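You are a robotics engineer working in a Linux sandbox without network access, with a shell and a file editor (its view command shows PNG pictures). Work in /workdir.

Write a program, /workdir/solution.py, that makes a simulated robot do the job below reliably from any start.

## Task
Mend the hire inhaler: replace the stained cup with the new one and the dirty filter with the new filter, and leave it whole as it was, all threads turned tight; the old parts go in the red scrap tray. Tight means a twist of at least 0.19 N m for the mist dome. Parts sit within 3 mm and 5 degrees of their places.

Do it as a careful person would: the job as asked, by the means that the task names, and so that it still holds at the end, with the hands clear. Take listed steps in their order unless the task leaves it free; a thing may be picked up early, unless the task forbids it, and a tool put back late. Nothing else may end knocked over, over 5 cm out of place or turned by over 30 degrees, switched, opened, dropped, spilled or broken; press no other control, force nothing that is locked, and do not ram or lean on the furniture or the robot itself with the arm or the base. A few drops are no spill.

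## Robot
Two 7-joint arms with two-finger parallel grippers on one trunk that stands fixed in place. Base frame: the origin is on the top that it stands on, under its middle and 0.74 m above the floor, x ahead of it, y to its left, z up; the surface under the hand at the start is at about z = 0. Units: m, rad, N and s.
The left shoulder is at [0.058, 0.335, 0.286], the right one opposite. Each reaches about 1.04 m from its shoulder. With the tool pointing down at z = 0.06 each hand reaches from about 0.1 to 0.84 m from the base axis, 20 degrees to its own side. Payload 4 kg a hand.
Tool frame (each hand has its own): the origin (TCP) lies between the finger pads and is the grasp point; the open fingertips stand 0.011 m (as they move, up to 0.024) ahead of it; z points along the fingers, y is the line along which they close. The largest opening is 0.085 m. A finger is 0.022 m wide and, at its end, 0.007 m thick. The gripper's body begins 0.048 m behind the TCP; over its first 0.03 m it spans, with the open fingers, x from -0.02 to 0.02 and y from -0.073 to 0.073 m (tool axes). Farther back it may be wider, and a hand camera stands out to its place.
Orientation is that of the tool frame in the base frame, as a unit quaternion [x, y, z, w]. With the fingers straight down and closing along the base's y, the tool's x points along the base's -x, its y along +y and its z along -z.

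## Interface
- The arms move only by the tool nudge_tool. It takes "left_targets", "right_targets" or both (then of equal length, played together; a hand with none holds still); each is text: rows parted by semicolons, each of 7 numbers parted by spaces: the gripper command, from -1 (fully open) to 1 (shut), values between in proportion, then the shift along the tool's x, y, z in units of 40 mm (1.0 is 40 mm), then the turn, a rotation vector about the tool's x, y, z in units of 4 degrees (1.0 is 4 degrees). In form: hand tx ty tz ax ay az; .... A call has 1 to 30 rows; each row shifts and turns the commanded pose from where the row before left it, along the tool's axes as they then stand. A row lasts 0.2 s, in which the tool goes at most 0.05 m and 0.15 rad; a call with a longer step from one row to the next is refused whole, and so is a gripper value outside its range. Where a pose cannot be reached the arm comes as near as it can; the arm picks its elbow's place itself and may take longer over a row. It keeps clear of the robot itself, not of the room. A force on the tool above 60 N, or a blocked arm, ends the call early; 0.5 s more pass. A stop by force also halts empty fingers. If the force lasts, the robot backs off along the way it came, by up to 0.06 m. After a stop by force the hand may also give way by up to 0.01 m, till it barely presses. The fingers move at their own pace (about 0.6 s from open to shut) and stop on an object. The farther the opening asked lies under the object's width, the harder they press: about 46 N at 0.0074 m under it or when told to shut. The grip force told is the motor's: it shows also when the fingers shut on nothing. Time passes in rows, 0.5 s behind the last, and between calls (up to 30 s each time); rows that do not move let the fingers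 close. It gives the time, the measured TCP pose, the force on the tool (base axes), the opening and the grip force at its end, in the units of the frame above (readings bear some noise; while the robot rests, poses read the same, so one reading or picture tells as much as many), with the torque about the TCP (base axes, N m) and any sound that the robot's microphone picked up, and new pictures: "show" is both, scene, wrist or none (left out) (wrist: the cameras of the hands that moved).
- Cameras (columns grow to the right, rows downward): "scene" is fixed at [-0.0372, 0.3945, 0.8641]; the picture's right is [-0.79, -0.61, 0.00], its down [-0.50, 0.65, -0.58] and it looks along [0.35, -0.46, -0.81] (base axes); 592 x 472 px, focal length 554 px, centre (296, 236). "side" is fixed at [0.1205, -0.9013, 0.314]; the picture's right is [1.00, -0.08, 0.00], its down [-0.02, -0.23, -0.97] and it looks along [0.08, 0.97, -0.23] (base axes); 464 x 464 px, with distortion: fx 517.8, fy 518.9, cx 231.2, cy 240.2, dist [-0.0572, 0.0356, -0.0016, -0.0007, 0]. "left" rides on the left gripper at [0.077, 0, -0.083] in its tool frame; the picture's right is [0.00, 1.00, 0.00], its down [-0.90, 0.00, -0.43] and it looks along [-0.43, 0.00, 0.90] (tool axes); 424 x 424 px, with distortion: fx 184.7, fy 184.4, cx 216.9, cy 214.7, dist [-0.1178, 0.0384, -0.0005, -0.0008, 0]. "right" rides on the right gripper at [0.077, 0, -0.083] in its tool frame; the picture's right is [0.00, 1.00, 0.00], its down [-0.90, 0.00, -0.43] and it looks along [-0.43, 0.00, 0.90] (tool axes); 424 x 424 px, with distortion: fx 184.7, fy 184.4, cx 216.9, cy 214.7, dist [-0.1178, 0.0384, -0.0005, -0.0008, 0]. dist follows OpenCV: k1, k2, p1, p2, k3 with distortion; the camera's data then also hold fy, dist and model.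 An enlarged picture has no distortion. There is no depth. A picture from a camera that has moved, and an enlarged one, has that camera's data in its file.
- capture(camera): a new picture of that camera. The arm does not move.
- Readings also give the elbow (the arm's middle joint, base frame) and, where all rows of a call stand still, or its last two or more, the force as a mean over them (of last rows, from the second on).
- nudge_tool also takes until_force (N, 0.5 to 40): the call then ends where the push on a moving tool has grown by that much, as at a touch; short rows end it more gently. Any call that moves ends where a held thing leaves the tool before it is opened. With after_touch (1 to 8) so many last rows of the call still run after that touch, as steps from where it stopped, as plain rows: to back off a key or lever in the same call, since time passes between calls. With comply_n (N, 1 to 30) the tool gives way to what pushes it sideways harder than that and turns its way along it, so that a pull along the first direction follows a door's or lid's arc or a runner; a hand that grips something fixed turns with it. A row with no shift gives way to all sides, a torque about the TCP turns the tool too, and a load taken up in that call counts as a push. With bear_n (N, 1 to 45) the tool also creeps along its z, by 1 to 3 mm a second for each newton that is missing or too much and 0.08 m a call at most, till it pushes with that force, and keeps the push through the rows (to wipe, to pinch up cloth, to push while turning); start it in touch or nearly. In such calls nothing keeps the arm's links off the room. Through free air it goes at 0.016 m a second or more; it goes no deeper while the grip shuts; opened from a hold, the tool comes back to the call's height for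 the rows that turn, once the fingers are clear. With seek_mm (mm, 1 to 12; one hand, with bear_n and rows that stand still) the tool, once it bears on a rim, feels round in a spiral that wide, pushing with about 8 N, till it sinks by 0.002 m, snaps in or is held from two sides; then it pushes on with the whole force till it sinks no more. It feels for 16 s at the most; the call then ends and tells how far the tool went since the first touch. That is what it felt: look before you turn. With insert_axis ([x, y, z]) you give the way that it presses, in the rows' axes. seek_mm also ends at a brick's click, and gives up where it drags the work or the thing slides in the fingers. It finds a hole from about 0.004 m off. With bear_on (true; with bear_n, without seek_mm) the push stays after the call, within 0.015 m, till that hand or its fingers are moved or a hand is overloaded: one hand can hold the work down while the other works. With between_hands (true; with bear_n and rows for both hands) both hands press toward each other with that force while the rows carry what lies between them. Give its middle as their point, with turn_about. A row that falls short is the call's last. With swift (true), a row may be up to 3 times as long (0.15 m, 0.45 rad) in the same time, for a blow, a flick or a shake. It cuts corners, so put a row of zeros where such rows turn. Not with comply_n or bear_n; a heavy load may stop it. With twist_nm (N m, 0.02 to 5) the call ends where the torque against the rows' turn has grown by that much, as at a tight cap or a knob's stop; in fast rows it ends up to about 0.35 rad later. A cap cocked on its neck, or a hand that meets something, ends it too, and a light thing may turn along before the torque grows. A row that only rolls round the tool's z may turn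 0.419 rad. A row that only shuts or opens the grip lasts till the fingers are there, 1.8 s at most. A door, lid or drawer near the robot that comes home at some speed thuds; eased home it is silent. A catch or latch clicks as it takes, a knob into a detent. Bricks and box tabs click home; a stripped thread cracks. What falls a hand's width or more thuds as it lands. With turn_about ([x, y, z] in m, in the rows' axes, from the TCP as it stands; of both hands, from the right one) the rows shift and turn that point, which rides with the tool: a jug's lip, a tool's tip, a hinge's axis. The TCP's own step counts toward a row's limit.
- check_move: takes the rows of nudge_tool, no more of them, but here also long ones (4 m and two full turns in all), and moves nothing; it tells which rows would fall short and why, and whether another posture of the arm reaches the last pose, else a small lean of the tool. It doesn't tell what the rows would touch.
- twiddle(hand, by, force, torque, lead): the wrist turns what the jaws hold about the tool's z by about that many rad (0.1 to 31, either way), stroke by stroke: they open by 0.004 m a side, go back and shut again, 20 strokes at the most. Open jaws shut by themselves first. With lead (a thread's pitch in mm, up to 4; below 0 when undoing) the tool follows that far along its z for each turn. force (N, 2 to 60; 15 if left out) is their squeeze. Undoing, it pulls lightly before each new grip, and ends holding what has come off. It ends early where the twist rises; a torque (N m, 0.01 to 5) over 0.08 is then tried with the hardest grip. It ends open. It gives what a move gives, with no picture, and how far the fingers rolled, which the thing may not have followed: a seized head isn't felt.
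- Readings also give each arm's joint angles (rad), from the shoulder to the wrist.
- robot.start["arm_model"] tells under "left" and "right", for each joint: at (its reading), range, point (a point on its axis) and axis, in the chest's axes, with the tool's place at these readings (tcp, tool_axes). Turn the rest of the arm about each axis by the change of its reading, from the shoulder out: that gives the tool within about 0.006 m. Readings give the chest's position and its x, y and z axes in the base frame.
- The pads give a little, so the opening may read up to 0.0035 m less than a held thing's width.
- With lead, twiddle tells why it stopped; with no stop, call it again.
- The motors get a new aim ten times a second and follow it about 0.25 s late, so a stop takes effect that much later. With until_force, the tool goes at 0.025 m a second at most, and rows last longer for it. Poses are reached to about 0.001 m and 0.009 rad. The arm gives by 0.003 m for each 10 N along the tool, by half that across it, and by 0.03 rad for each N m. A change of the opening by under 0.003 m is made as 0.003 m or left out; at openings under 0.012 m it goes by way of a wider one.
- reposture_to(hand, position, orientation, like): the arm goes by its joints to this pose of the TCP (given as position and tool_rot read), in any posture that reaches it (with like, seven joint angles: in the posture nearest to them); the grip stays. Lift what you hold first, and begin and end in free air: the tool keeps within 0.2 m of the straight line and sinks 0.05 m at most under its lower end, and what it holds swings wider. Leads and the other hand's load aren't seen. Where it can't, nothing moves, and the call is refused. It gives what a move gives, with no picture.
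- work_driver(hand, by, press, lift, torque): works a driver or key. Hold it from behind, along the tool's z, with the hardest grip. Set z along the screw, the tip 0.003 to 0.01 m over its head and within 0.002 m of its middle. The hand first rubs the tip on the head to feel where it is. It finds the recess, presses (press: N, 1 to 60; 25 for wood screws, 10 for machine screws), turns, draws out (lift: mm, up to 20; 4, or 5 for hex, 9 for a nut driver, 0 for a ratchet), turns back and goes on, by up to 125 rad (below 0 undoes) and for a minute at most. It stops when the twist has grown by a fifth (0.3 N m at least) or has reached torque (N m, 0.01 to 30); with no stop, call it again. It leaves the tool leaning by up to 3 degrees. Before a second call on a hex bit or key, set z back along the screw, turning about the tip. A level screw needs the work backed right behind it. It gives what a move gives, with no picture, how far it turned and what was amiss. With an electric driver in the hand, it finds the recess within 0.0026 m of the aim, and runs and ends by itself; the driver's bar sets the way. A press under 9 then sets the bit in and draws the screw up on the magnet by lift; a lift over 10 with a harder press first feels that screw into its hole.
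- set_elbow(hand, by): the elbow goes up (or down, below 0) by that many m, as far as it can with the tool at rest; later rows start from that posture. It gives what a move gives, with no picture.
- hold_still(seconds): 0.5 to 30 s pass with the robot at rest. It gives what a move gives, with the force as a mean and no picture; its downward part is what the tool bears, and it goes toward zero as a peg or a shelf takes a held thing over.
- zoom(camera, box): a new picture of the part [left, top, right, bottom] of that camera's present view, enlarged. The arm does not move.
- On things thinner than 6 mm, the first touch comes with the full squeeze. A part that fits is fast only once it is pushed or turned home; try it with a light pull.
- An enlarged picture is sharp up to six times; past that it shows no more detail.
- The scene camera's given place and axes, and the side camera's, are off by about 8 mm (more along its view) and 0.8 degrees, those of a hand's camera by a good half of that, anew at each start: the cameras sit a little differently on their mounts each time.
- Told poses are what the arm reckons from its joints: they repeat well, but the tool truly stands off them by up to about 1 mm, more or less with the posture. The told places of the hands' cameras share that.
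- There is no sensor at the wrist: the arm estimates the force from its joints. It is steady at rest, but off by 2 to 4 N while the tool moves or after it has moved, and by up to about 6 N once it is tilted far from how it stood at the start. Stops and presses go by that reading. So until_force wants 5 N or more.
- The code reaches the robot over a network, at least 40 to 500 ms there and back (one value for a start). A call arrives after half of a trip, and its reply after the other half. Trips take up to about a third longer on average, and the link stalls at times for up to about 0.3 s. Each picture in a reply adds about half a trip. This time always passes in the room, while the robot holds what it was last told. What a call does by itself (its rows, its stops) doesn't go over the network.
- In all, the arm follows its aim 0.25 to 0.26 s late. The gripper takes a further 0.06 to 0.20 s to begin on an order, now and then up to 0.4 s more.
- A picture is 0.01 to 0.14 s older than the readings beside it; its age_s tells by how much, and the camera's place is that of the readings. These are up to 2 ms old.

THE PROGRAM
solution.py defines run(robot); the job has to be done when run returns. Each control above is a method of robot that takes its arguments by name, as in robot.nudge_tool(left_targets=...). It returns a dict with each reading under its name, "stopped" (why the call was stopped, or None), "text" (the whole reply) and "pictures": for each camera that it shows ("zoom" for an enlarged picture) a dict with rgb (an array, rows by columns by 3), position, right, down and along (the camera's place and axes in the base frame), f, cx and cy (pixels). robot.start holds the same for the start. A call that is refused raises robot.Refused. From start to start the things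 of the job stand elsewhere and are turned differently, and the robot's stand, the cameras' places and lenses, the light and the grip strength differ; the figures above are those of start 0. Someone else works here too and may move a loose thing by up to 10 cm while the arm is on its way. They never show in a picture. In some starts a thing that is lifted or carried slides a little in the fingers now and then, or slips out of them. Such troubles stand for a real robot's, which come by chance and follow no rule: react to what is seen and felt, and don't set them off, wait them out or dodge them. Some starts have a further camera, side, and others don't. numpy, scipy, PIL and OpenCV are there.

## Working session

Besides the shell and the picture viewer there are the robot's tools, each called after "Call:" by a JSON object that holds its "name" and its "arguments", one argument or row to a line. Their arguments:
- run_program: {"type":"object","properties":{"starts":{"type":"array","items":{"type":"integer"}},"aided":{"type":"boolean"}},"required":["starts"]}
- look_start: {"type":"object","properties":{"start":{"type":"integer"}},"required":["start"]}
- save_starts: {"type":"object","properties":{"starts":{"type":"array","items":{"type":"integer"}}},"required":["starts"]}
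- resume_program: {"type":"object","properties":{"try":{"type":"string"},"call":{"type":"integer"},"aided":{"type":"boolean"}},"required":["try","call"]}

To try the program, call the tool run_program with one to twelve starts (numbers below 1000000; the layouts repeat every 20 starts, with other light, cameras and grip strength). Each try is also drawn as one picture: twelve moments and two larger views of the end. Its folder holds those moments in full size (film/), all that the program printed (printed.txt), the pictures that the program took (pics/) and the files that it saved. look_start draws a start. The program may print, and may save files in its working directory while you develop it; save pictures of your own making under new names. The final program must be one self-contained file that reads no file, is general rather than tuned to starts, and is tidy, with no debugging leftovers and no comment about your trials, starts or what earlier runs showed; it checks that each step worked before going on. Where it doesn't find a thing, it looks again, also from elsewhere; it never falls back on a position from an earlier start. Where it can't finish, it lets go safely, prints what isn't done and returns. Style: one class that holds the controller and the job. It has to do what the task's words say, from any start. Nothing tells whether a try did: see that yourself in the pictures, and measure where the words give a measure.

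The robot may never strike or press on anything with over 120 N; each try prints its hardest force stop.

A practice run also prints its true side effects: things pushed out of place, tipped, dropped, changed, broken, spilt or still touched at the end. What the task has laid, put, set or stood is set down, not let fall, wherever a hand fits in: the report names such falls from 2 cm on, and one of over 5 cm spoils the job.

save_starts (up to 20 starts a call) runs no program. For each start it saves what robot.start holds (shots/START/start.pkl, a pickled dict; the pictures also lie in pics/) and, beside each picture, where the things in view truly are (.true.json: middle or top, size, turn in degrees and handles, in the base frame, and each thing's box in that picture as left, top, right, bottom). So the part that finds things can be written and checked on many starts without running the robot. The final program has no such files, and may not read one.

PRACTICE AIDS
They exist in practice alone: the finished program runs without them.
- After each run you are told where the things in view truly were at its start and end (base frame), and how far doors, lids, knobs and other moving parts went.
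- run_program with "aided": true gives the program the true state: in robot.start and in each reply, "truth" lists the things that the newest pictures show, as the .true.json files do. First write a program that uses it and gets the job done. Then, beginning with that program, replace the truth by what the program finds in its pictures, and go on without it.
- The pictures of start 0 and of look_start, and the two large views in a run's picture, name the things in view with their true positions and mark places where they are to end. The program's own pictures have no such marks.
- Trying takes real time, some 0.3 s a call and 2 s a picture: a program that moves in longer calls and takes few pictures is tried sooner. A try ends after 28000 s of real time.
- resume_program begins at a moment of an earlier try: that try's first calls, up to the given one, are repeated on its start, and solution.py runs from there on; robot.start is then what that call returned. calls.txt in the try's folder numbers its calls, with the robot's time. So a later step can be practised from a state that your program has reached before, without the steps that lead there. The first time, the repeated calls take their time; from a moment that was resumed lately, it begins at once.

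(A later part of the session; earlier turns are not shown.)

```bash
cd /workdir; ls; wc -l src/*.py dev/log.py dev/real.py dev/drop.py; cat dev/build.sh; cat src/a_geometry.py src/b_parts.py
```

```text
dev
old
pics
runs
shots
solution.py
src
start0
  196 src/a_geometry.py
  162 src/b_parts.py
   99 src/b_vision.py
   98 src/b_wide.py
  268 src/c_motion.py
   82 src/d_looking.py
  195 src/e_finding.py
  478 src/f_job.py
   37 dev/log.py
   26 dev/real.py
   26 dev/drop.py
 1667 total
#!/bin/bash
cd /workdir; cat src/*.py dev/log.py dev/real.py "$@" > solution.py; python3 dev/lint.py; python3 -c "import ast;ast.parse(open('solution.py').read())"
import re
from types import SimpleNamespace as Record

import cv2
import numpy as np
from scipy import ndimage
from scipy.optimize import least_squares
from scipy.spatial.transform import Rotation

HANDS = ("left", "right")
OTHER = {"left": "right", "right": "left"}
SIDE = {"left": 1.0, "right": -1.0}
UP = np.array([0.0, 0.0, 1.0])

# The robot's build.
SHOULDER = {hand: np.array([0.06, 0.33 * SIDE[hand], 0.286]) for hand in HANDS}
UPPER_ARM, FOREARM, WRIST_TO_TCP = 0.421, 0.314, 0.3095
WIDEST = 0.085
CAMERA_AT = np.array([0.077, 0.0, -0.083])
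GIVE = 0.0003

# Changes of stance by which a route may leave its start or come to its end: plain lifts, then a spread of others.
DETOURS = np.vstack([np.outer([0, 0.02, 0.04, 0.06, 0.09, 0.12, 0.16, 0.2, 0.25], [0, 0, 0, 0, 1]),
                     np.random.default_rng(0).uniform([-0.15, -0.4, -0.6, -0.25, 0], [0.15, 0.4, 0.6, 0.25, 0.25], (70, 5))
                     * np.linspace([0.3, 0.3, 0, 0, 1], 1, 70)])

# The inhaler's build. Its own x axis runs from the dome to the filter cap.
BODY_HALF = np.array([0.105, 0.065, 0.025])
BODY_TOP = 0.05
HOLD_AT = np.array([0.018, 0.005, BODY_TOP])
THREAD_LEAD, THREAD_ANGLE, TIGHT = 0.003 / (2 * np.pi), 3 * np.pi, 0.19
DOME_GRIP = np.array([0.0, 0.0, 0.041])
TRAY_HALF = np.array([0.075, 0.055, 0.014])
TRAY_FLOOR = 0.004
LEAFLET_HALF, LEAFLET_DEPTH = np.array([0.21, 0.15]), 0.193
LEAFLET_LEAN = np.radians(28.0)
CLUTTER_TOP = 0.265


def wrap(angle):
    return (angle + np.pi) % (2 * np.pi) - np.pi


def length(vectors):
    return np.linalg.norm(vectors, axis=-1)


def unit(vectors):
    return vectors / np.maximum(length(vectors), 1e-9)[..., None]


def dot(a, b):
    return np.sum(a * b, axis=-1)


def pairs(first, second):
    return [values.ravel() for values in np.meshgrid(first, second)]


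def heading(yaw):
    return np.stack([np.cos(yaw), np.sin(yaw), np.zeros_like(yaw)], -1)


def to_local(frame, points):
    return (points - frame.at) @ Rotation.from_euler("z", frame.yaw).as_matrix()


def to_base(frame, points):
    return frame.at + points @ Rotation.from_euler("z", frame.yaw).as_matrix().T


def tool_axes(yaw, lean):
    """Tool axes (as columns) with the camera on the side `yaw` and the wrist leaning to that side."""
    yaw, lean = np.broadcast_arrays(np.asarray(yaw, float), np.asarray(lean, float))
    sin, cos = np.sin(lean)[..., None], np.cos(lean)[..., None]
    x, z = cos * heading(yaw) - sin * UP, -sin * heading(yaw) - cos * UP
    return np.stack([x, np.cross(z, x), z], -1)


def yaw_and_lean(axes):
    yaw = np.arctan2(axes[0, 1], -axes[1, 1])
    return yaw, np.arctan2(-axes[:, 2] @ heading(yaw), -axes[2, 2])


def bearing_of(hand, point):
    return np.arctan2(point[..., 1] - SHOULDER[hand][1], point[..., 0] - SHOULDER[hand][0])


def rest_pose(hand):
    bearing = np.float64(0.55 * SIDE[hand])
    return SHOULDER[hand] * [1, 1, 0] + 0.42 * heading(bearing) + 0.34 * UP, tool_axes(bearing, 0.0)


def stance_of(hand, tcp, axes):
    """A pose as the wrist's distance and bearing from the shoulder, the hand's roll and lean, and the TCP's height."""
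    wrist, (yaw, lean) = tcp - WRIST_TO_TCP * axes[:, 2], yaw_and_lean(axes)
    bearing = bearing_of(hand, wrist)
    return np.array([length((wrist - SHOULDER[hand])[:2]), bearing, wrap(yaw - bearing), lean, tcp[2]])


def pose_of(hand, stances):
    out, bearing, roll, lean, height = np.moveaxis(stances, -1, 0)
    axes = tool_axes(bearing + roll, lean)
    tcps = SHOULDER[hand] + out[..., None] * heading(bearing) + WRIST_TO_TCP * axes[..., 2]
    tcps[..., 2] = height
    return tcps, axes


def tip_reach(opening):
    """How far the fingertips stand ahead of the TCP."""
    return np.interp(opening, [0.0, 0.017, 0.035, 0.055, 0.07, WIDEST], [0.024, 0.0243, 0.0232, 0.0202, 0.0164, 0.011])


def hand_balls(opening):
    """The hand as balls in the tool frame: rows of x, y, z and radius."""
    half, tip = opening / 2, tip_reach(opening)
    balls = [(0, 0, z, 0.042) for z in (-0.125, -0.15, -0.175, -0.2, -0.225)]
    balls += [(0, 0, z, 0.056) for z in (-0.27, -0.31)]
    balls += [(0.081, 0, -0.1, 0.022), (0.052, 0, -0.118, 0.014), (-0.042, 0, -0.095, 0.021), (-0.042, 0, -0.11, 0.021)]
    balls += [(0.06, y, -0.152, 0.021) for y in (-0.03, 0, 0.03)]
    balls += [(0, 0, -0.066, 0.018)]
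    for side in (-1, 1):
        balls += [(0, side * 0.026, -0.08, 0.02), (0, side * (0.008 + half / 2), (tip - 0.115) / 2, 0.006)]
        balls += [(x, side * (half + 0.0035), tip - 0.0035, 0.0035) for x in (-0.008, 0, 0.008)]
        balls += [(x, side * (half + 0.007), tip - back, 0.007) for x in (-0.005, 0.005) for back in (0.012, 0.022, 0.032)]
        low, high = np.array([half + 0.024, tip - 0.051]), np.array([0.054 + 0.25 * half, -0.062 - 0.6 * half])
        for y, z in ((half + 0.01, tip - 0.045), low, (low + high) / 2, high):
            balls += [(x, side * y, z, 0.01) for x in (-0.009, 0.009)]
    return np.array(balls)


def carried(balls, tcps, axes):
    """Where the middles of some balls are in each of many tool poses."""
    return tcps[:, None] + np.einsum("nij,bj->nbi", axes, balls[:, :3])


def elbow_up(hand, tcp, axes):
    """The arm's posture with the elbow on top, for one pose or many, and how much room its joints have left."""
    wrist = tcp - WRIST_TO_TCP * axes[..., 2]
    span = wrist - SHOULDER[hand]
    reach = np.clip(length(span), 0.12, UPPER_ARM + FOREARM - 1e-4)
    bearing = np.arctan2(span[..., 1], span[..., 0])
    shoulder = np.arctan2(length(span[..., :2]), span[..., 2]) - np.arccos(
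        (UPPER_ARM ** 2 + reach ** 2 - FOREARM ** 2) / (2 * UPPER_ARM * reach))
    bend = np.arccos((reach ** 2 - UPPER_ARM ** 2 - FOREARM ** 2) / (2 * UPPER_ARM * FOREARM))
    out, across = heading(bearing), heading(bearing + np.pi / 2)
    elbow = SHOULDER[hand] + UPPER_ARM * (np.sin(shoulder)[..., None] * out + np.cos(shoulder)[..., None] * UP)
    forearm = unit(wrist - elbow)
    hinge = unit(np.cross(forearm, axes[..., 2]))
    twist = np.arctan2(dot(np.cross(across, hinge), forearm), dot(across, hinge))
    flex = np.arccos(np.clip(dot(forearm, axes[..., 2]), -1, 1))
    roll = np.arctan2(-dot(hinge, axes[..., 0]), -dot(hinge, axes[..., 1]))
    side = SIDE[hand]
    joints = np.stack([-side * bearing, shoulder, 0 * bend, bend, side * twist, flex, side * roll], -1)
    room = np.min([(length(span) - 0.25) * 5, (0.728 - length(span)) * 5, 1.98 - flex, (2.85 - abs(roll)) / 2,
                   (1.9 - abs(twist)) / 2, 2.4 - abs(bearing)], axis=0)
    return Record(joints=joints, room=room, flex=flex, elbow=elbow, wrist=wrist)


def box_gap(points, half):
    beyond = np.abs(points) - half
    return length(np.maximum(beyond, 0)) + np.minimum(beyond.max(-1), 0)


def cylinder_gap(points, foot, axis, radius, low, high):
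    along = (points - foot) @ axis
    out = length(points - foot - along[..., None] * axis)
    return box_gap(np.stack([out, along - (low + high) / 2], -1), np.array([radius, (high - low) / 2]))


def rod_gap(points, start, end, radius):
    share = np.clip((points - start) @ (end - start) / dot(end - start, end - start), 0, 1)
    return length(points - start - share[..., None] * (end - start)) - radius


def trunk_gap(points):
    """Distance to the fixed parts of the robot: the post with its plate, and the feet of the arms."""
    gaps = [cylinder_gap(points, np.zeros(3), UP, 0.048, 0, 0.09),
            box_gap(points - [-0.022, 0, 0.099], np.array([0.098, 0.028, 0.01])),
            rod_gap(points, np.array([0, 0, 0.1]), np.array([-0.24, 0, 1.0]), 0.025)]
    return np.min(gaps + [cylinder_gap(points, SHOULDER[hand], UP, 0.052, -0.3, 0.0) for hand in HANDS], axis=0)


def leaflet_gap(points):
    """Distance to the leaflet on its stand, in a frame at the middle of its lower edge."""
    side, back, up = np.moveaxis(points, -1, 0)
    before = up * np.sin(LEAFLET_LEAN) - back * np.cos(LEAFLET_LEAN)
    profile = np.max([before, up - CLUTTER_TOP, back - LEAFLET_DEPTH], axis=0)
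    beside = abs(side) - LEAFLET_HALF[0]
    return np.where(beside > 0, np.hypot(beside, np.maximum(profile, 0)), np.maximum(profile, beside))


def arm_gap(points, hand, tcp, axes, elbow):
    wrist = tcp - WRIST_TO_TCP * axes[:, 2]
    return np.min([rod_gap(points, SHOULDER[hand], elbow, 0.075), rod_gap(points, elbow, wrist, 0.07),
                   rod_gap(points, wrist, tcp - 0.07 * axes[:, 2], 0.1)], axis=0)


DOME, CAP, OLD_CUP, NEW_CUP, OLD_FILTER, NEW_FILTER, WELL, SOCKET = (
    "mist dome", "filter cap", "stained cup", "new cup", "dirty filter", "new filter", "cup's well", "filter's socket")
FILTERS = OLD_FILTER, NEW_FILTER

# The round things, measured from the foot along the axis. Solids: radius, lowest and highest level.
# Rings: radius, level, whether seen from the side, and from which end they are seen. Tips: the level of the fingertips
# in the usual grip. Stations: levels for other grips. Squeeze: how far under its width the jaws are asked to shut.
# Sits: the foot's height in its seat. Proud: how much higher it may rest there at first. Mouth: where it enters.
CUP = dict(radius=0.018, height=0.038, solids=[(0.0177, 0, 0.038)],
           rings=[(0.0178, 0.038, 1, 1), (0.0162, 0.038, 0, 1), (0.0174, 0.0025, 1, -1)],
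           tips=0.0245, stations=(0.019, 0.029, 0.009), squeeze=0.005, seat=WELL, sits=0.052, proud=0.003, mouth=0.074)
FILTER = dict(radius=0.0085, height=0.028, solids=[(0.0085, 0, 0.028)], rings=[(0.0085, 0.028, 1, 1), (0.0085, 0, 1, -1)],
              tips=0.0145, stations=(0.015, 0.023, 0.005, 0.031, -0.003), squeeze=0.008, seat=SOCKET, sits=0.052, proud=0.003, mouth=0.064)
BUILD = {
    DOME: Record(radius=0.0285, height=0.084, solids=[(0.028, 0, 0.044), (0.0129, 0.044, 0.084)],
                 rings=[(0.0144, 0.084, 1, 1), (0.0108, 0.0845, 0, 1), (0.0128, 0.045, 1, 0), (0.028, 0.016, 1, 0), (0.0285, 0.001, 1, -1)],
                 tips=0.020, stations=(0.024, 0.01, 0.066, 0.076), squeeze=WIDEST,
                 seat=WELL, sits=0.062, proud=0.008, mouth=0.09, colour="blue"),
    CAP: Record(radius=0.017, height=0.031, solids=[(0.017, 0, 0.031)],
                rings=[(0.0168, 0.031, 1, 1), (0.0168, 0.001, 1, -1), (0.014, 0, 0, -1)],
                tips=0.005, stations=(0.016, 0.025, 0.006), squeeze=WIDEST,
              seat=SOCKET, sits=0.055, proud=0.004, mouth=0.08, colour="blue"),
    OLD_CUP: Record(**CUP, colour="brown"), NEW_CUP: Record(**CUP, colour="green"),
    OLD_FILTER: Record(**FILTER, colour="dark"), NEW_FILTER: Record(**FILTER, colour="white"),
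    WELL: Record(at=np.array([-0.045, 0.005, 0]), radius=0.03, height=0.074, solids=[(0.0298, 0.05, 0.062), (0.0245, 0.062, 0.074)],
                 rings=[(0.0298, 0.0625, 1, 1), (0.024, 0.075, 1, 1), (0.0187, 0.072, 0, 1)]),
    SOCKET: Record(at=np.array([0.06, 0.005, 0]), radius=0.019, height=0.064, solids=[(0.0188, 0.05, 0.055), (0.0135, 0.055, 0.064)],
                   rings=[(0.019, 0.055, 1, 1), (0.0135, 0.062, 1, 1), (0.012, 0.064, 1, 1), (0.0101, 0.064, 0, 1)]),
}
DOME_TILT = np.radians(106.0)
YAWS = np.radians(np.arange(-180.0, 180.0, 10.0))


def rim(axis, count):
    """Unit vectors all round an axis."""
    first = unit(np.cross(axis, [1.0, 0, 0] if abs(axis[0]) < 0.8 else [0, 1.0, 0]))
    angles = np.linspace(0, 2 * np.pi, count, endpoint=False)[:, None]
    return np.cos(angles) * first + np.sin(angles) * np.cross(axis, first)


def middle(part):
    return part.foot + BUILD[part.name].solids[0][2] / 2 * part.axis


def top_of(part):
    return part.foot + BUILD[part.name].height * part.axis


def standing(name, foot):
    return Record(name=name, foot=foot, axis=UP)


def upright(part):
    return part.axis[2] > np.cos(0.2)


def girth(name):
    return 2 * BUILD[name].radius


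def roomy(width):
    """The opening with which the jaws pass round something of that width."""
    return width + 0.013


def part_gap(points, part):
    return np.min([cylinder_gap(points, part.foot, part.axis, *solid) for solid in BUILD[part.name].solids], axis=0)


def in_tool(part, tcp, axes, width):
    """A part's pose in the tool frame, once the jaws have centred it and set it square."""
    axis = part.axis @ axes
    axis = unit(axis * ([0, 1, 0] if abs(axis[1]) > 0.7 else [1, 0, 1]))
    centre = (middle(part) - tcp) @ axes * [1, 0, 1]
    return Record(name=part.name, foot=centre - length(middle(part) - part.foot) * axis, axis=axis, width=width)


def in_room(load, tcp, axes):
    return Record(name=load.name, foot=tcp + axes @ load.foot, axis=axes @ load.axis)


def load_balls(load):
    """Points on a held part, as balls without a radius."""
    points = [load.foot + height * load.axis + radius * rim(load.axis, 12)
              for radius, *heights in BUILD[load.name].solids for height in heights]
    return np.pad(np.vstack(points + [load.foot]), ((0, 0), (0, 1)))


def resting_on(name, points, axes):
    """A part with its centre over a point and its lowest edge level with that, in one pose or many."""
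    build = BUILD[name]
    hang = np.max([radius * length(axes[..., :2]) - level * axes[..., 2] for radius, *levels in build.solids for level in levels], axis=0)
    return Record(name=name, foot=points - build.height / 2 * axes * [1, 1, 0] + hang[..., None] * UP, axis=axes)


def grip_poses(lowest, width, yaws, leans, cost=0.0):
    """Tool poses in which the fingers, shut on something of that width, reach down to a point."""
    yaws, leans = pairs(yaws, leans)
    axes = tool_axes(yaws, leans)
    pads = lowest + (0.009 * abs(np.sin(leans)) + 0.007 * np.cos(leans))[:, None] * UP
    return Record(tcps=pads - (tip_reach(width) - 0.007) * axes[:, :, 2], axes=axes, width=width, costs=cost + 0 * leans)


def yaws_along(part):
    """The hand's yaws at which the jaws close across a part's axis."""
    return YAWS if abs(part.axis[2]) > np.cos(0.2) else np.arctan2(part.axis[1], part.axis[0]) + np.array([0, np.pi])


def usual_grips(part):
    """The kind of poses that hold an upright part by its upper end, as its seat needs."""
    leans = [0.0] if part.name == DOME else np.radians(np.arange(-15.0, 16.0, 5.0))
    return [grip_poses(part.foot + BUILD[part.name].tips * part.axis, girth(part.name), YAWS, leans)]


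def other_grips(part):
    """Kinds of poses that hold a part however it lies: across its axis at several stations, or by its two ends."""
    build, leans, kinds = BUILD[part.name], np.radians(np.arange(-60.0, 61.0, 7.5)), []
    for rank, station in enumerate(build.stations):
        radius = [radius for radius, low, _ in build.solids if low <= max(station, 0)][-1]
        for depth, cost in ((min(0.011, radius - 0.002), rank), (0.005, rank + 1.5)):
            kinds.append(grip_poses(part.foot + station * part.axis - depth * UP, 2 * radius, yaws_along(part), leans, cost))
    if abs(part.axis[2]) < 0.15 and part.name != DOME:
        for aside in (0, -0.007, 0.007):
            lowest = middle(part) + aside * np.cross(UP, part.axis) - (build.radius - 0.002) * UP
            kinds.append(grip_poses(lowest, build.height, yaws_along(part) + np.pi / 2, leans, 2 + 200 * abs(aside)))
    for kind in kinds:
        balls = hand_balls(roomy(kind.width))
        kind.costs[(part_gap(carried(balls, kind.tcps, kind.axes), part) < balls[:, 3] + 0.002).any(1)] = np.inf
    return kinds


def straddles(part):
    """Kinds of poses in which the fingertips, a little apart, rest on top of a part."""
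    top, leans = np.append(middle(part)[:2], load_balls(part)[:, 2].max() - 0.002), np.radians(np.arange(-45.0, 46.0, 7.5))
    return [grip_poses(top + along * part.axis * [1, 1, 0], 0.35 * girth(part.name) - roomy(0), yaws_along(part), leans, 100 * abs(along))
            for along in (0, -0.014, 0.014)]


def placings(load, point):
    """Tool poses that rest a held part on a point: on its foot, its side or its head, as the wrist allows."""
    tilts = [0, DOME_TILT, -DOME_TILT] if load.name == DOME else np.pi / 2 * np.arange(4)
    leans = wrap(np.arctan2(-load.axis[0], -load.axis[2]) + np.array(tilts))
    axes = tool_axes(*pairs(YAWS, leans[abs(leans) <= max(1.1, abs(leans).min())]))
    hang = (axes[:, 2] @ load_balls(load)[:, :3].T).min(1)
    return point - (axes @ middle(load)) * [1, 1, 0] - hang[:, None] * UP, axes


def paced(tcps, axes, most=None):
    """Spaces the poses of a route anew, one for each row, with an easy start and end."""
    turns = Rotation.from_matrix(axes)
    steps = turns[:-1].inv() * turns[1:]
    clock = np.append(0, np.cumsum(np.maximum(length(np.diff(tcps, axis=0)) / 0.03, steps.magnitude() / 0.13) + 1e-6))
    ease = min(1.0, clock[-1] / 2)
    clock = clock + np.minimum(clock, ease) + np.maximum(clock - clock[-1] + ease, 0)
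    count = min(int(clock[-1]) + 1, most or np.inf)
    places = np.interp(np.linspace(0, clock[-1], count + 1)[1:], clock, np.arange(len(clock)))
    before = np.minimum(places.astype(int), len(clock) - 2)
    shares = (places - before)[:, None]
    return (tcps[before] + shares * (tcps[before + 1] - tcps[before]),
            (turns[before] * Rotation.from_rotvec(shares * steps[before].as_rotvec())).as_matrix())
```

```bash
cd /workdir; sed -n 1,420p src/f_job.py
```

```text
    # ---- Handling parts ----

    def free_spots(self, hand, near):
        """Places on the bare table with room round them, well apart, the handiest first."""
        xs, ys = pairs(np.arange(0.08, 0.56, 0.02), np.arange(-0.36, 0.37, 0.02))
        spots = np.column_stack([xs, ys, 0 * xs])
        room = elbow_up(hand, spots + 0.03 * UP, tool_axes(bearing_of(hand, spots), 0.0)).room
        space = np.min([self.gap(hand, spots + 0.02 * UP, ("other arm", "table")), self.gap(hand, spots + 0.15 * UP, ("other arm",)) - 0.02], axis=0)
        cost = length(spots - near) + 10 * np.maximum(0.085 - space, 0) + 2 * np.maximum(0.25 - room, 0)
        chosen = []
        for index in cost.argsort():
            if space[index] > 0.05 and all(length(spots[index] - spot) > 0.05 for spot in chosen):
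                chosen.append(spots[index])
        return chosen[:20]

    def tray_spots(self, hand, name):
        """Places on the tray's floor that keep clear of its walls and of what lies in it."""
        alongs, acrosses = pairs([-0.025, 0.025, -0.042, 0.042], [0, -0.02, 0.02])
        spots = to_base(self.tray, np.column_stack([alongs, acrosses, 0 * alongs + TRAY_FLOOR]))
        return spots[self.gap(hand, spots + 0.01 * UP, (name, "other arm", "table")) > BUILD[name].height / 2 + 0.006]

    def best_placing(self, hand, load, spots, erect=True, ignore=()):
        """The handiest pose for resting a load on one of some spots: upright, or else lying so that the next grip can right it."""
        best = Record(cost=np.inf, axes=None)
        for rank, spot in enumerate(spots):
            if 0.2 * rank < best.cost:
                tcps, axes = placings(load, spot)
                costs = 0.2 * rank + self.awkwardness(hand, tcps, axes, roomy(load.width), (load.name, *ignore))
                x, y, rise = (axes @ load.axis).T
                if erect and rise.min() < 0.9:
                    next_axes = tool_axes(np.arctan2(-y, -x), -0.85)
                    next_costs = self.awkwardness(hand, 0 * tcps + spot + 0.03 * UP, next_axes, roomy(girth(load.name)), (load.name,))
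                    costs += 20 * (1 - (abs(rise) if load.name in FILTERS else rise)) + (abs(rise) < 0.5) * np.minimum(next_costs, 10)
                if costs.min() < best.cost:
                    best = Record(cost=costs.min(), spot=spot, tcp=tcps[costs.argmin()], axes=axes[costs.argmin()])
        return best

    def best_grip(self, name, kinds, placing):
        """The handiest hand and pose for taking a part, given how it could then be placed."""
        part, options = self.parts[name], []
        for kind in kinds(part):
            for hand in HANDS:
                costs = kind.costs + 0.4 * self.resting(hand) + self.awkwardness(
                    hand, kind.tcps, kind.axes, roomy(kind.width), (name, "seats") if name in self.seated else (name,))
                options += [Record(cost=cost, hand=hand, axes=axes, offset=tcp - part.foot, width=kind.width)
                            for cost, tcp, axes in zip(costs, kind.tcps, kind.axes) if cost < np.inf]
        best, tried = Record(cost=np.inf), set()
        for grip in sorted(options, key=lambda grip: grip.cost):
            load = in_tool(part, part.foot + grip.offset, grip.axes, grip.width)
            hold = (grip.hand, *load.axis.round(1))
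            if grip.cost < best.cost and hold not in tried:
                tried.add(hold)
                grip.cost += placing(grip.hand, load).cost
                best = grip if grip.cost < best.cost else best
        return best

    def aim_at(self, name, choose):
        """Looks closely at a part from the pose that `choose` picks, till it lies as that pose assumes."""
        for _ in range(4):
            assumed, grip = self.parts[name], choose()
            if grip.cost == np.inf:
                self.coax(name)
                raise RuntimeError(f"neither hand could get at the {name}")
            self.withdraw(OTHER[grip.hand])
            self.asked[grip.hand] = roomy(grip.width)
            part = self.examine(grip.hand, name, grip.axes)
            if not part:
                break
            if name in self.seated:
                self.align(BUILD[name].seat, part.foot)
                self.parts[name] = part
            if length(part.foot - assumed.foot) < 0.006 and length(part.axis - assumed.axis) < 0.1:
                return grip
        raise RuntimeError(f"the {name} is not where it was")

    def coax(self, name):
        """Draws a loose part that the jaws can't get round toward free space, with the fingertips astride its top."""
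        part, grip = self.parts[name], self.best_grip(name, straddles, lambda *_: Record(cost=0.0))
        if grip.cost == np.inf or name in self.seated:
            return self.lose(part)
        hand, tcp, ways = grip.hand, part.foot + grip.offset, heading(YAWS)
        load, turned = in_tool(part, tcp, grip.axes, grip.width), np.tile(grip.axes, (len(ways), 1, 1))
        self.withdraw(OTHER[hand])
        self.asked[hand] = roomy(grip.width)
        free = sum(self.clearance(hand, tcp + far * ways, turned, self.asked[hand], load, (name, "table")) / far for far in (0.01, 0.02, 0.035))
        self.travel(hand, tcp + 0.035 * UP, grip.axes)
        self.move(hand, tcp + 0.025 * UP, grip.axes)
        self.lose(part)
        self.lower(hand, tcp[2] - 0.008, 6)
        self.move(hand, self.aim[hand][0] - 5 * GIVE * UP)
        self.move(hand, self.aim[hand][0] + 0.035 * ways[free.argmax()], step=0.003, until_force=8)
        self.rise(hand, 0.03, 0.005)

    def grasp(self, name, grip):
        hand, seen, build = grip.hand, self.parts[name], BUILD[name]
        hover = np.append((seen.foot + grip.offset)[:2], load_balls(seen)[:, 2].max() + 0.031)
        self.travel(hand, hover + 0.015 * UP, grip.axes)
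        self.move(hand, hover, grip.axes)
        part = self.recognise(self.picture(hand, [seen.foot, top_of(seen)], build.radius + 0.015), name, 0.003)
        if not part:
            raise RuntimeError(f"the {name} is not where it was")
        part.foot = (part.foot + seen.foot) / 2
        tcp = part.foot + grip.offset
        self.move(hand, np.append(tcp[:2], hover[2] - 0.002))
        if self.lower(hand, tcp[2]) < 0.004:
            self.set_jaws(hand, max(grip.width - build.squeeze, 0.0))
        if not self.holds(hand, grip.width):
            self.lose(part)
            raise RuntimeError(f"the fingers didn't get round the {name}")
        self.held[hand] = in_tool(self.parts.pop(name), self.tcp(hand), self.axes(hand), grip.width)
        self.seated -= self.fallen & {name}
        self.fallen.discard(name)

    def lift(self, hand):
        """Raises a grasped part just clear of what it stood on, and on the inhaler clear of what it may cover."""
        part = in_room(self.held[hand], self.tcp(hand), self.axes(hand))
        self.seated.discard(part.name)
        sunk = max(BUILD[DOME].mouth - load_balls(part)[:, 2].min(), 0) * (self.level(part.foot) == BODY_TOP)
        self.rise(hand, sunk + 0.012, 0.005)

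    def release(self, hand):
        load, self.held[hand] = self.held[hand], None
        part = in_room(load, self.tcp(hand), self.axes(hand))
        if part.name in self.seated:
            part = standing(part.name, self.seat_of(part.name))
        else:
            part = resting_on(part.name, self.beneath((part.foot + top_of(part)) / 2), part.axis)
        self.note(part)
        self.set_jaws(hand, roomy(load.width))
        self.rise(hand, load_balls(part)[:, 2].max() + 0.042 - self.tcp(hand)[2], 0.012)

    def set_down(self, hand, placing):
        if placing.cost == np.inf:
            raise RuntimeError(f"there is no room to set the {self.held[hand].name} down")
        self.travel(hand, placing.tcp + 0.04 * UP, placing.axes)
        self.move(hand, placing.tcp + 0.032 * UP, placing.axes)
        if self.lower(hand, placing.tcp[2] - 0.006, 6) > 0.019:
            raise RuntimeError(f"something is in the way of the {self.held[hand].name}")
        self.release(hand)

    def park(self, hand):
        """Stands what the hand holds on a bare place of the table."""
        spots = self.free_spots(hand, self.tcp(hand))
        placing = self.best_placing(hand, self.held[hand], spots)
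        while placing.cost < np.inf and not self.is_bare(hand, placing):
            spots = [spot for spot in spots if length(spot - placing.spot) > 0.05]
            placing = self.best_placing(hand, self.held[hand], spots)
        self.set_down(hand, placing)

    def stand_free(self, name):
        """Moves a part that is hard to get at into the open, and turns it toward upright if it has fallen."""
        spots = {hand: self.free_spots(hand, self.parts[name].foot) for hand in HANDS}
        grip = self.aim_at(name, lambda: self.best_grip(name, other_grips, lambda hand, load: self.best_placing(hand, load, spots[hand])))
        self.grasp(name, grip)
        self.lift(grip.hand)
        self.park(grip.hand)

    def seat_placing(self, hand, load):
        covered = {DOME: NEW_CUP, CAP: NEW_FILTER}.get(load.name)
        return self.best_placing(hand, load, [self.seat_of(load.name)], ignore=("seats", covered))

    def take_for_seat(self, name):
        """Picks a part up in such a way that it can go into its seat, and tells with which hand."""
        def choose():
            return self.best_grip(name, usual_grips, self.seat_placing)

        for _ in range(4):
            if upright(self.find(name)) and choose().cost < np.inf:
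                grip = self.aim_at(name, choose)
                self.grasp(name, grip)
                return grip.hand
            self.stand_free(name)
        raise RuntimeError(f"the {name} can't be stood upright")

    def insert(self, hand):
        """Lowers the held part into its seat."""
        name = self.held[hand].name
        build = BUILD[name]
        for miss in ((0, 0), (0, 0), (0.0015, 0), (-0.0015, 0), (0, 0.0015), (0, -0.0015)):
            axes = self.seat_placing(hand, self.held[hand]).axes
            if axes is None:
                raise RuntimeError(f"the hand can't bring the {name} to its seat")
            self.measure_seat(hand, build.seat, axes)
            self.measure_load(hand)
            mouth = self.seat_of(name) - axes @ self.held[hand].foot + axes[:, :2] @ miss + (build.mouth - build.sits) * UP
            self.travel(hand, mouth + 0.012 * UP, axes)
            for above in (0.007, 0.003):
                self.move(hand, mouth + above * UP, axes)
            self.measure_load(hand)
            if self.lower(hand, build.sits - axes[2] @ self.held[hand].foot - 0.001, 9) < build.proud + 0.001:
                self.seated.add(name)
                return
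            self.rise(hand, mouth[2] + 0.014 - self.tcp(hand)[2], 0.005)
        raise RuntimeError(f"the {name} doesn't go into its seat")

    # ---- The dome's thread ----

    def free_rolls(self, hand, tcp):
        """The widest range of yaws through which the upright hand can roll about the dome."""
        yaws = bearing_of(hand, tcp) + np.linspace(-2.65, 2.65, 54)
        costs = self.awkwardness(hand, np.tile(tcp, (len(yaws), 1)), tool_axes(yaws, 0.0), roomy(girth(DOME)), (DOME, OLD_CUP, NEW_CUP, "seats"))
        runs, count = ndimage.label(costs < np.inf)
        if not count:
            return np.zeros(2)
        return yaws[runs == np.bincount(runs)[1:].argmax() + 1][[0, -1]]

    def yaw(self, hand):
        bearing = bearing_of(hand, self.tcp(hand))
        return bearing + wrap(yaw_and_lean(self.axes(hand))[0] - bearing)

    def roll(self, hand, by, step, climb=0.0, **options):
        """Rolls the hand about its own axis, anticlockwise as seen from above."""
        tcp, axes = self.aim[hand]
        count = int(abs(by) / step) + 1
        shares = np.arange(1, count + 1)[:, None] / count
        turned = axes @ Rotation.from_rotvec(-by * shares * UP).as_matrix()
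        return self.follow(hand, tcp - climb * shares * axes[:, 2], turned, **options)

    def screw(self, hand, by, step, **options):
        """Turns the dome, taking a new grip where the wrist runs out. Tells whether it went the whole way."""
        first, last = self.free_rolls(hand, self.tcp(hand))[::int(np.sign(by))]
        if abs(last - first) < 0.5:
            raise RuntimeError("the hand has no room to turn the dome")
        while abs(by) > 0.02:
            if (last - self.yaw(hand)) * np.sign(by) < min(abs(by), 0.3):
                self.regrip(hand, first)
            stroke = np.sign(by) * min(abs(by), abs(last - self.yaw(hand)))
            if not self.roll(hand, stroke, step, stroke * THREAD_LEAD, **options):
                return False
            by -= stroke
        return True

    def regrip(self, hand, yaw):
        """Lets the dome go, rolls back with the palm well clear of the mouthpiece, and takes it again."""
        load, self.held[hand] = self.held[hand], None
        self.relax(hand)
        self.set_jaws(hand, roomy(girth(DOME)))
        self.rise(hand, 0.009)
        self.roll(hand, yaw - self.yaw(hand), 0.35)
        tcp = self.seat_of(DOME) + DOME_GRIP + 0.003 * UP
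        for above in (0.007, 0.004):
            self.move(hand, tcp + above * UP, tool_axes(yaw, 0.0))
        self.lower(hand, tcp[2])
        self.set_jaws(hand, 0.0)
        self.held[hand] = load

    def relax(self, hand):
        """Takes off the push that is left after bearing down."""
        push = self.force(hand)[2]
        if push > 5:
            self.move(hand, self.aim[hand][0] + push * GIVE * UP, step=0.002)
            self.reckon(hand)

    def dome_grip(self):
        tcp, best = self.parts[DOME].foot + DOME_GRIP, Record(cost=np.inf)
        for hand in HANDS:
            first, last = self.free_rolls(hand, tcp)
            room = elbow_up(hand, tcp, tool_axes((first + last) / 2, 0.0)).room
            cost = 5.3 - (last - first) + 3 * max(0.3 - room, 0) + 0.4 * self.resting(hand)
            if last - first > 0.5 and cost < best.cost:
                best = Record(cost=cost, hand=hand, axes=tool_axes(first, 0.0), offset=DOME_GRIP, width=girth(DOME))
        return best

    def take_dome_off(self):
        self.find(DOME)
        if DOME not in self.seated:
            return self.clear_away(DOME)
        grip = self.aim_at(DOME, self.dome_grip)
        hand = grip.hand
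        self.grasp(DOME, grip)
        self.stay(hand, 4, bear_n=12)
        self.screw(hand, 0.5, 0.05, bear_n=12)
        self.relax(hand)
        for stroke in (THREAD_ANGLE + 0.6, 1.5, 3.0):
            self.screw(hand, stroke, 0.25)
            if self.comes_off(hand, 7):
                self.lift(hand)
                return self.park(hand)
        raise RuntimeError("the mist dome doesn't come off its thread")

    def put_dome_on(self):
        hand = self.take_for_seat(DOME)
        idle = self.twist(hand)
        if DOME not in self.seated:
            self.lift(hand)
            self.insert(hand)
            self.stay(hand, 4, bear_n=8)
            self.screw(hand, 1.0 - THREAD_ANGLE, 0.2, bear_n=10, twist_nm=0.7)
        self.screw(hand, -THREAD_ANGLE, 0.04, bear_n=12, twist_nm=0.6)
        for _ in range(5):
            self.roll(hand, -0.02, 0.011, bear_n=12)
            twist = self.twist(hand)
            if twist > idle + 3 * TIGHT:
                break
        self.relax(hand)
        self.release(hand)
        twist -= max(idle, self.twist(hand))
        print(f"The mist dome took a twist of {twist:.2f} N m.")
        if twist < 2 * TIGHT:
            raise RuntimeError("the mist dome isn't tight")
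        self.check_seated(hand, DOME)

    # ---- The filter cap's push fit ----

    def pulling_poses(self):
        """Poses that lean apart: the hand on the cap's side grips the cap, the other presses the inhaler down."""
        cap, outward = self.parts[CAP], heading(np.float64(self.inhaler.yaw))
        hand = "left" if outward[1] > 0 else "right"
        kind, = usual_grips(cap)
        tcps, axes = kind.tcps, kind.axes
        costs = self.awkwardness(hand, tcps, axes, roomy(kind.width), (CAP, "seats", "inhaler"))
        press_axes = tool_axes(*pairs(YAWS, np.radians(np.arange(-35.0, 36.0, 5.0))))
        press_axes = press_axes[press_axes[:, :, 2] @ outward > 0.25]
        press_tcps = self.pressing_place(press_axes)
        press_costs = self.awkwardness(OTHER[hand], press_tcps, press_axes, 0.0, ("inhaler",))
        balls, press_balls = hand_balls(kind.width), hand_balls(0.0)
        pressing = carried(press_balls, press_tcps, press_axes)
        best = Record(cost=np.inf)
        for index in np.flatnonzero((costs < np.inf) & (axes[:, :, 2] @ outward < -0.05)):
            pulling = tcps[index] + balls[:, :3] @ axes[index].T
            apart = (length(pressing[:, :, None] - pulling) - press_balls[:, 3:] - balls[:, 3]).min((1, 2))
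            both = np.where(apart > 0.006, costs[index] + press_costs + 200 * np.maximum(0.014 - apart, 0), np.inf)
            if both.min() < best.cost:
                best = Record(cost=both.min(), hand=hand, axes=axes[index], offset=tcps[index] - cap.foot, width=kind.width,
                              press_axes=press_axes[both.argmin()])
        return best

    def pressing_place(self, axes):
        return to_base(self.inhaler, HOLD_AT) + 0.005 * UP - tip_reach(0.0) * axes[..., 2]

    def take_cap_off(self):
        self.find(CAP)
        if CAP not in self.seated:
            return self.clear_away(CAP)
        grip = self.aim_at(CAP, self.pulling_poses)
        hand, helper = grip.hand, OTHER[grip.hand]
        self.grasp(CAP, grip)
        press = self.pressing_place(grip.press_axes)
        aside = press + 0.06 * UP - 0.06 * heading(np.float64(self.inhaler.yaw))
        self.set_jaws(helper, 0.0)
        self.travel(helper, aside, grip.press_axes)
        try:
            if not self.move(helper, press + 0.025 * UP, grip.press_axes) or abs(self.lower(helper, press[2] - 0.008) - 0.008) > 0.006:
                raise RuntimeError("the second hand doesn't get to the inhaler's top")
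            self.stay(helper, 6, bear_n=35, bear_on=True, insert_axis=(-UP @ self.axes(helper)).tolist())
            if not self.comes_off(hand, 50):
                raise RuntimeError("the filter cap doesn't come off")
            self.lift(hand)
        finally:
            self.rise(helper, 0.035, 0.01)
            self.reckon(helper)
            self.move(helper, aside, grip.press_axes)
            self.withdraw(helper)
        self.park(hand)

    def put_cap_on(self):
        hand = self.take_for_seat(CAP)
        if CAP not in self.seated:
            self.lift(hand)
            self.insert(hand)
        self.release(hand)
        axes = tool_axes(self.yaw(hand), 0.0)
        top = self.seat_of(CAP) + (BUILD[CAP].height + tip_reach(0.0)) * UP
        self.set_jaws(hand, 0.0)
        self.move(hand, top + 0.01 * UP, axes)
        self.lower(hand, top[2] - 0.003)
        for force in (30, 45):
            self.stay(hand, 8, bear_n=force)
            if self.sounds[-1:] == ["snap"]:
                break
        self.relax(hand)
        self.rise(hand, 0.02)
        self.check_seated(hand, CAP)
        if self.sounds[-1:] != ["snap"]:
            raise RuntimeError("the filter cap hasn't snapped home")

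    # ---- The job ----

    def clear_away(self, name):
        """Moves a part that has fallen on the inhaler or into the tray out of the way."""
        if self.level(middle(self.parts[name])) > 0:
            self.stand_free(name)

    def in_tray(self, part):
        return self.level(middle(part)) == TRAY_FLOOR and load_balls(part)[:, 2].min() < 2 * TRAY_HALF[2] - 0.006

    def scrap(self, name):
        def placing(hand, load):
            return self.best_placing(hand, load, self.tray_spots(hand, name), erect=False)

        def choose():
            return self.best_grip(name, usual_grips if name in self.seated else other_grips, placing)

        if self.in_tray(self.find(name)) and (name not in self.fallen or choose().cost == np.inf):
            return
        grip = self.aim_at(name, choose)
        hand = grip.hand
        self.grasp(name, grip)
        self.lift(hand)
        self.measure_tray(hand, tool_axes(bearing_of(hand, self.tray.at), 0.0))
        self.set_down(hand, placing(hand, self.held[hand]))
        if not self.examine(hand, name, self.aim[hand][1]) or not self.in_tray(self.parts[name]):
            raise RuntimeError(f"the {name} is not where it was set down")

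    def check_scrap(self, name):
        """Makes sure that an old part still lies in the tray."""
        if name in self.parts:
            hand = self.handiest(self.tray.at)
            self.measure_tray(hand, tool_axes(bearing_of(hand, self.tray.at), 0.0))
            self.examine(hand, name, self.aim[hand][1])
        self.scrap(name)

    def install(self, name):
        self.find(name)
        if name not in self.seated - self.fallen:
            hand = self.take_for_seat(name)
            self.lift(hand)
            self.insert(hand)
            self.release(hand)
```

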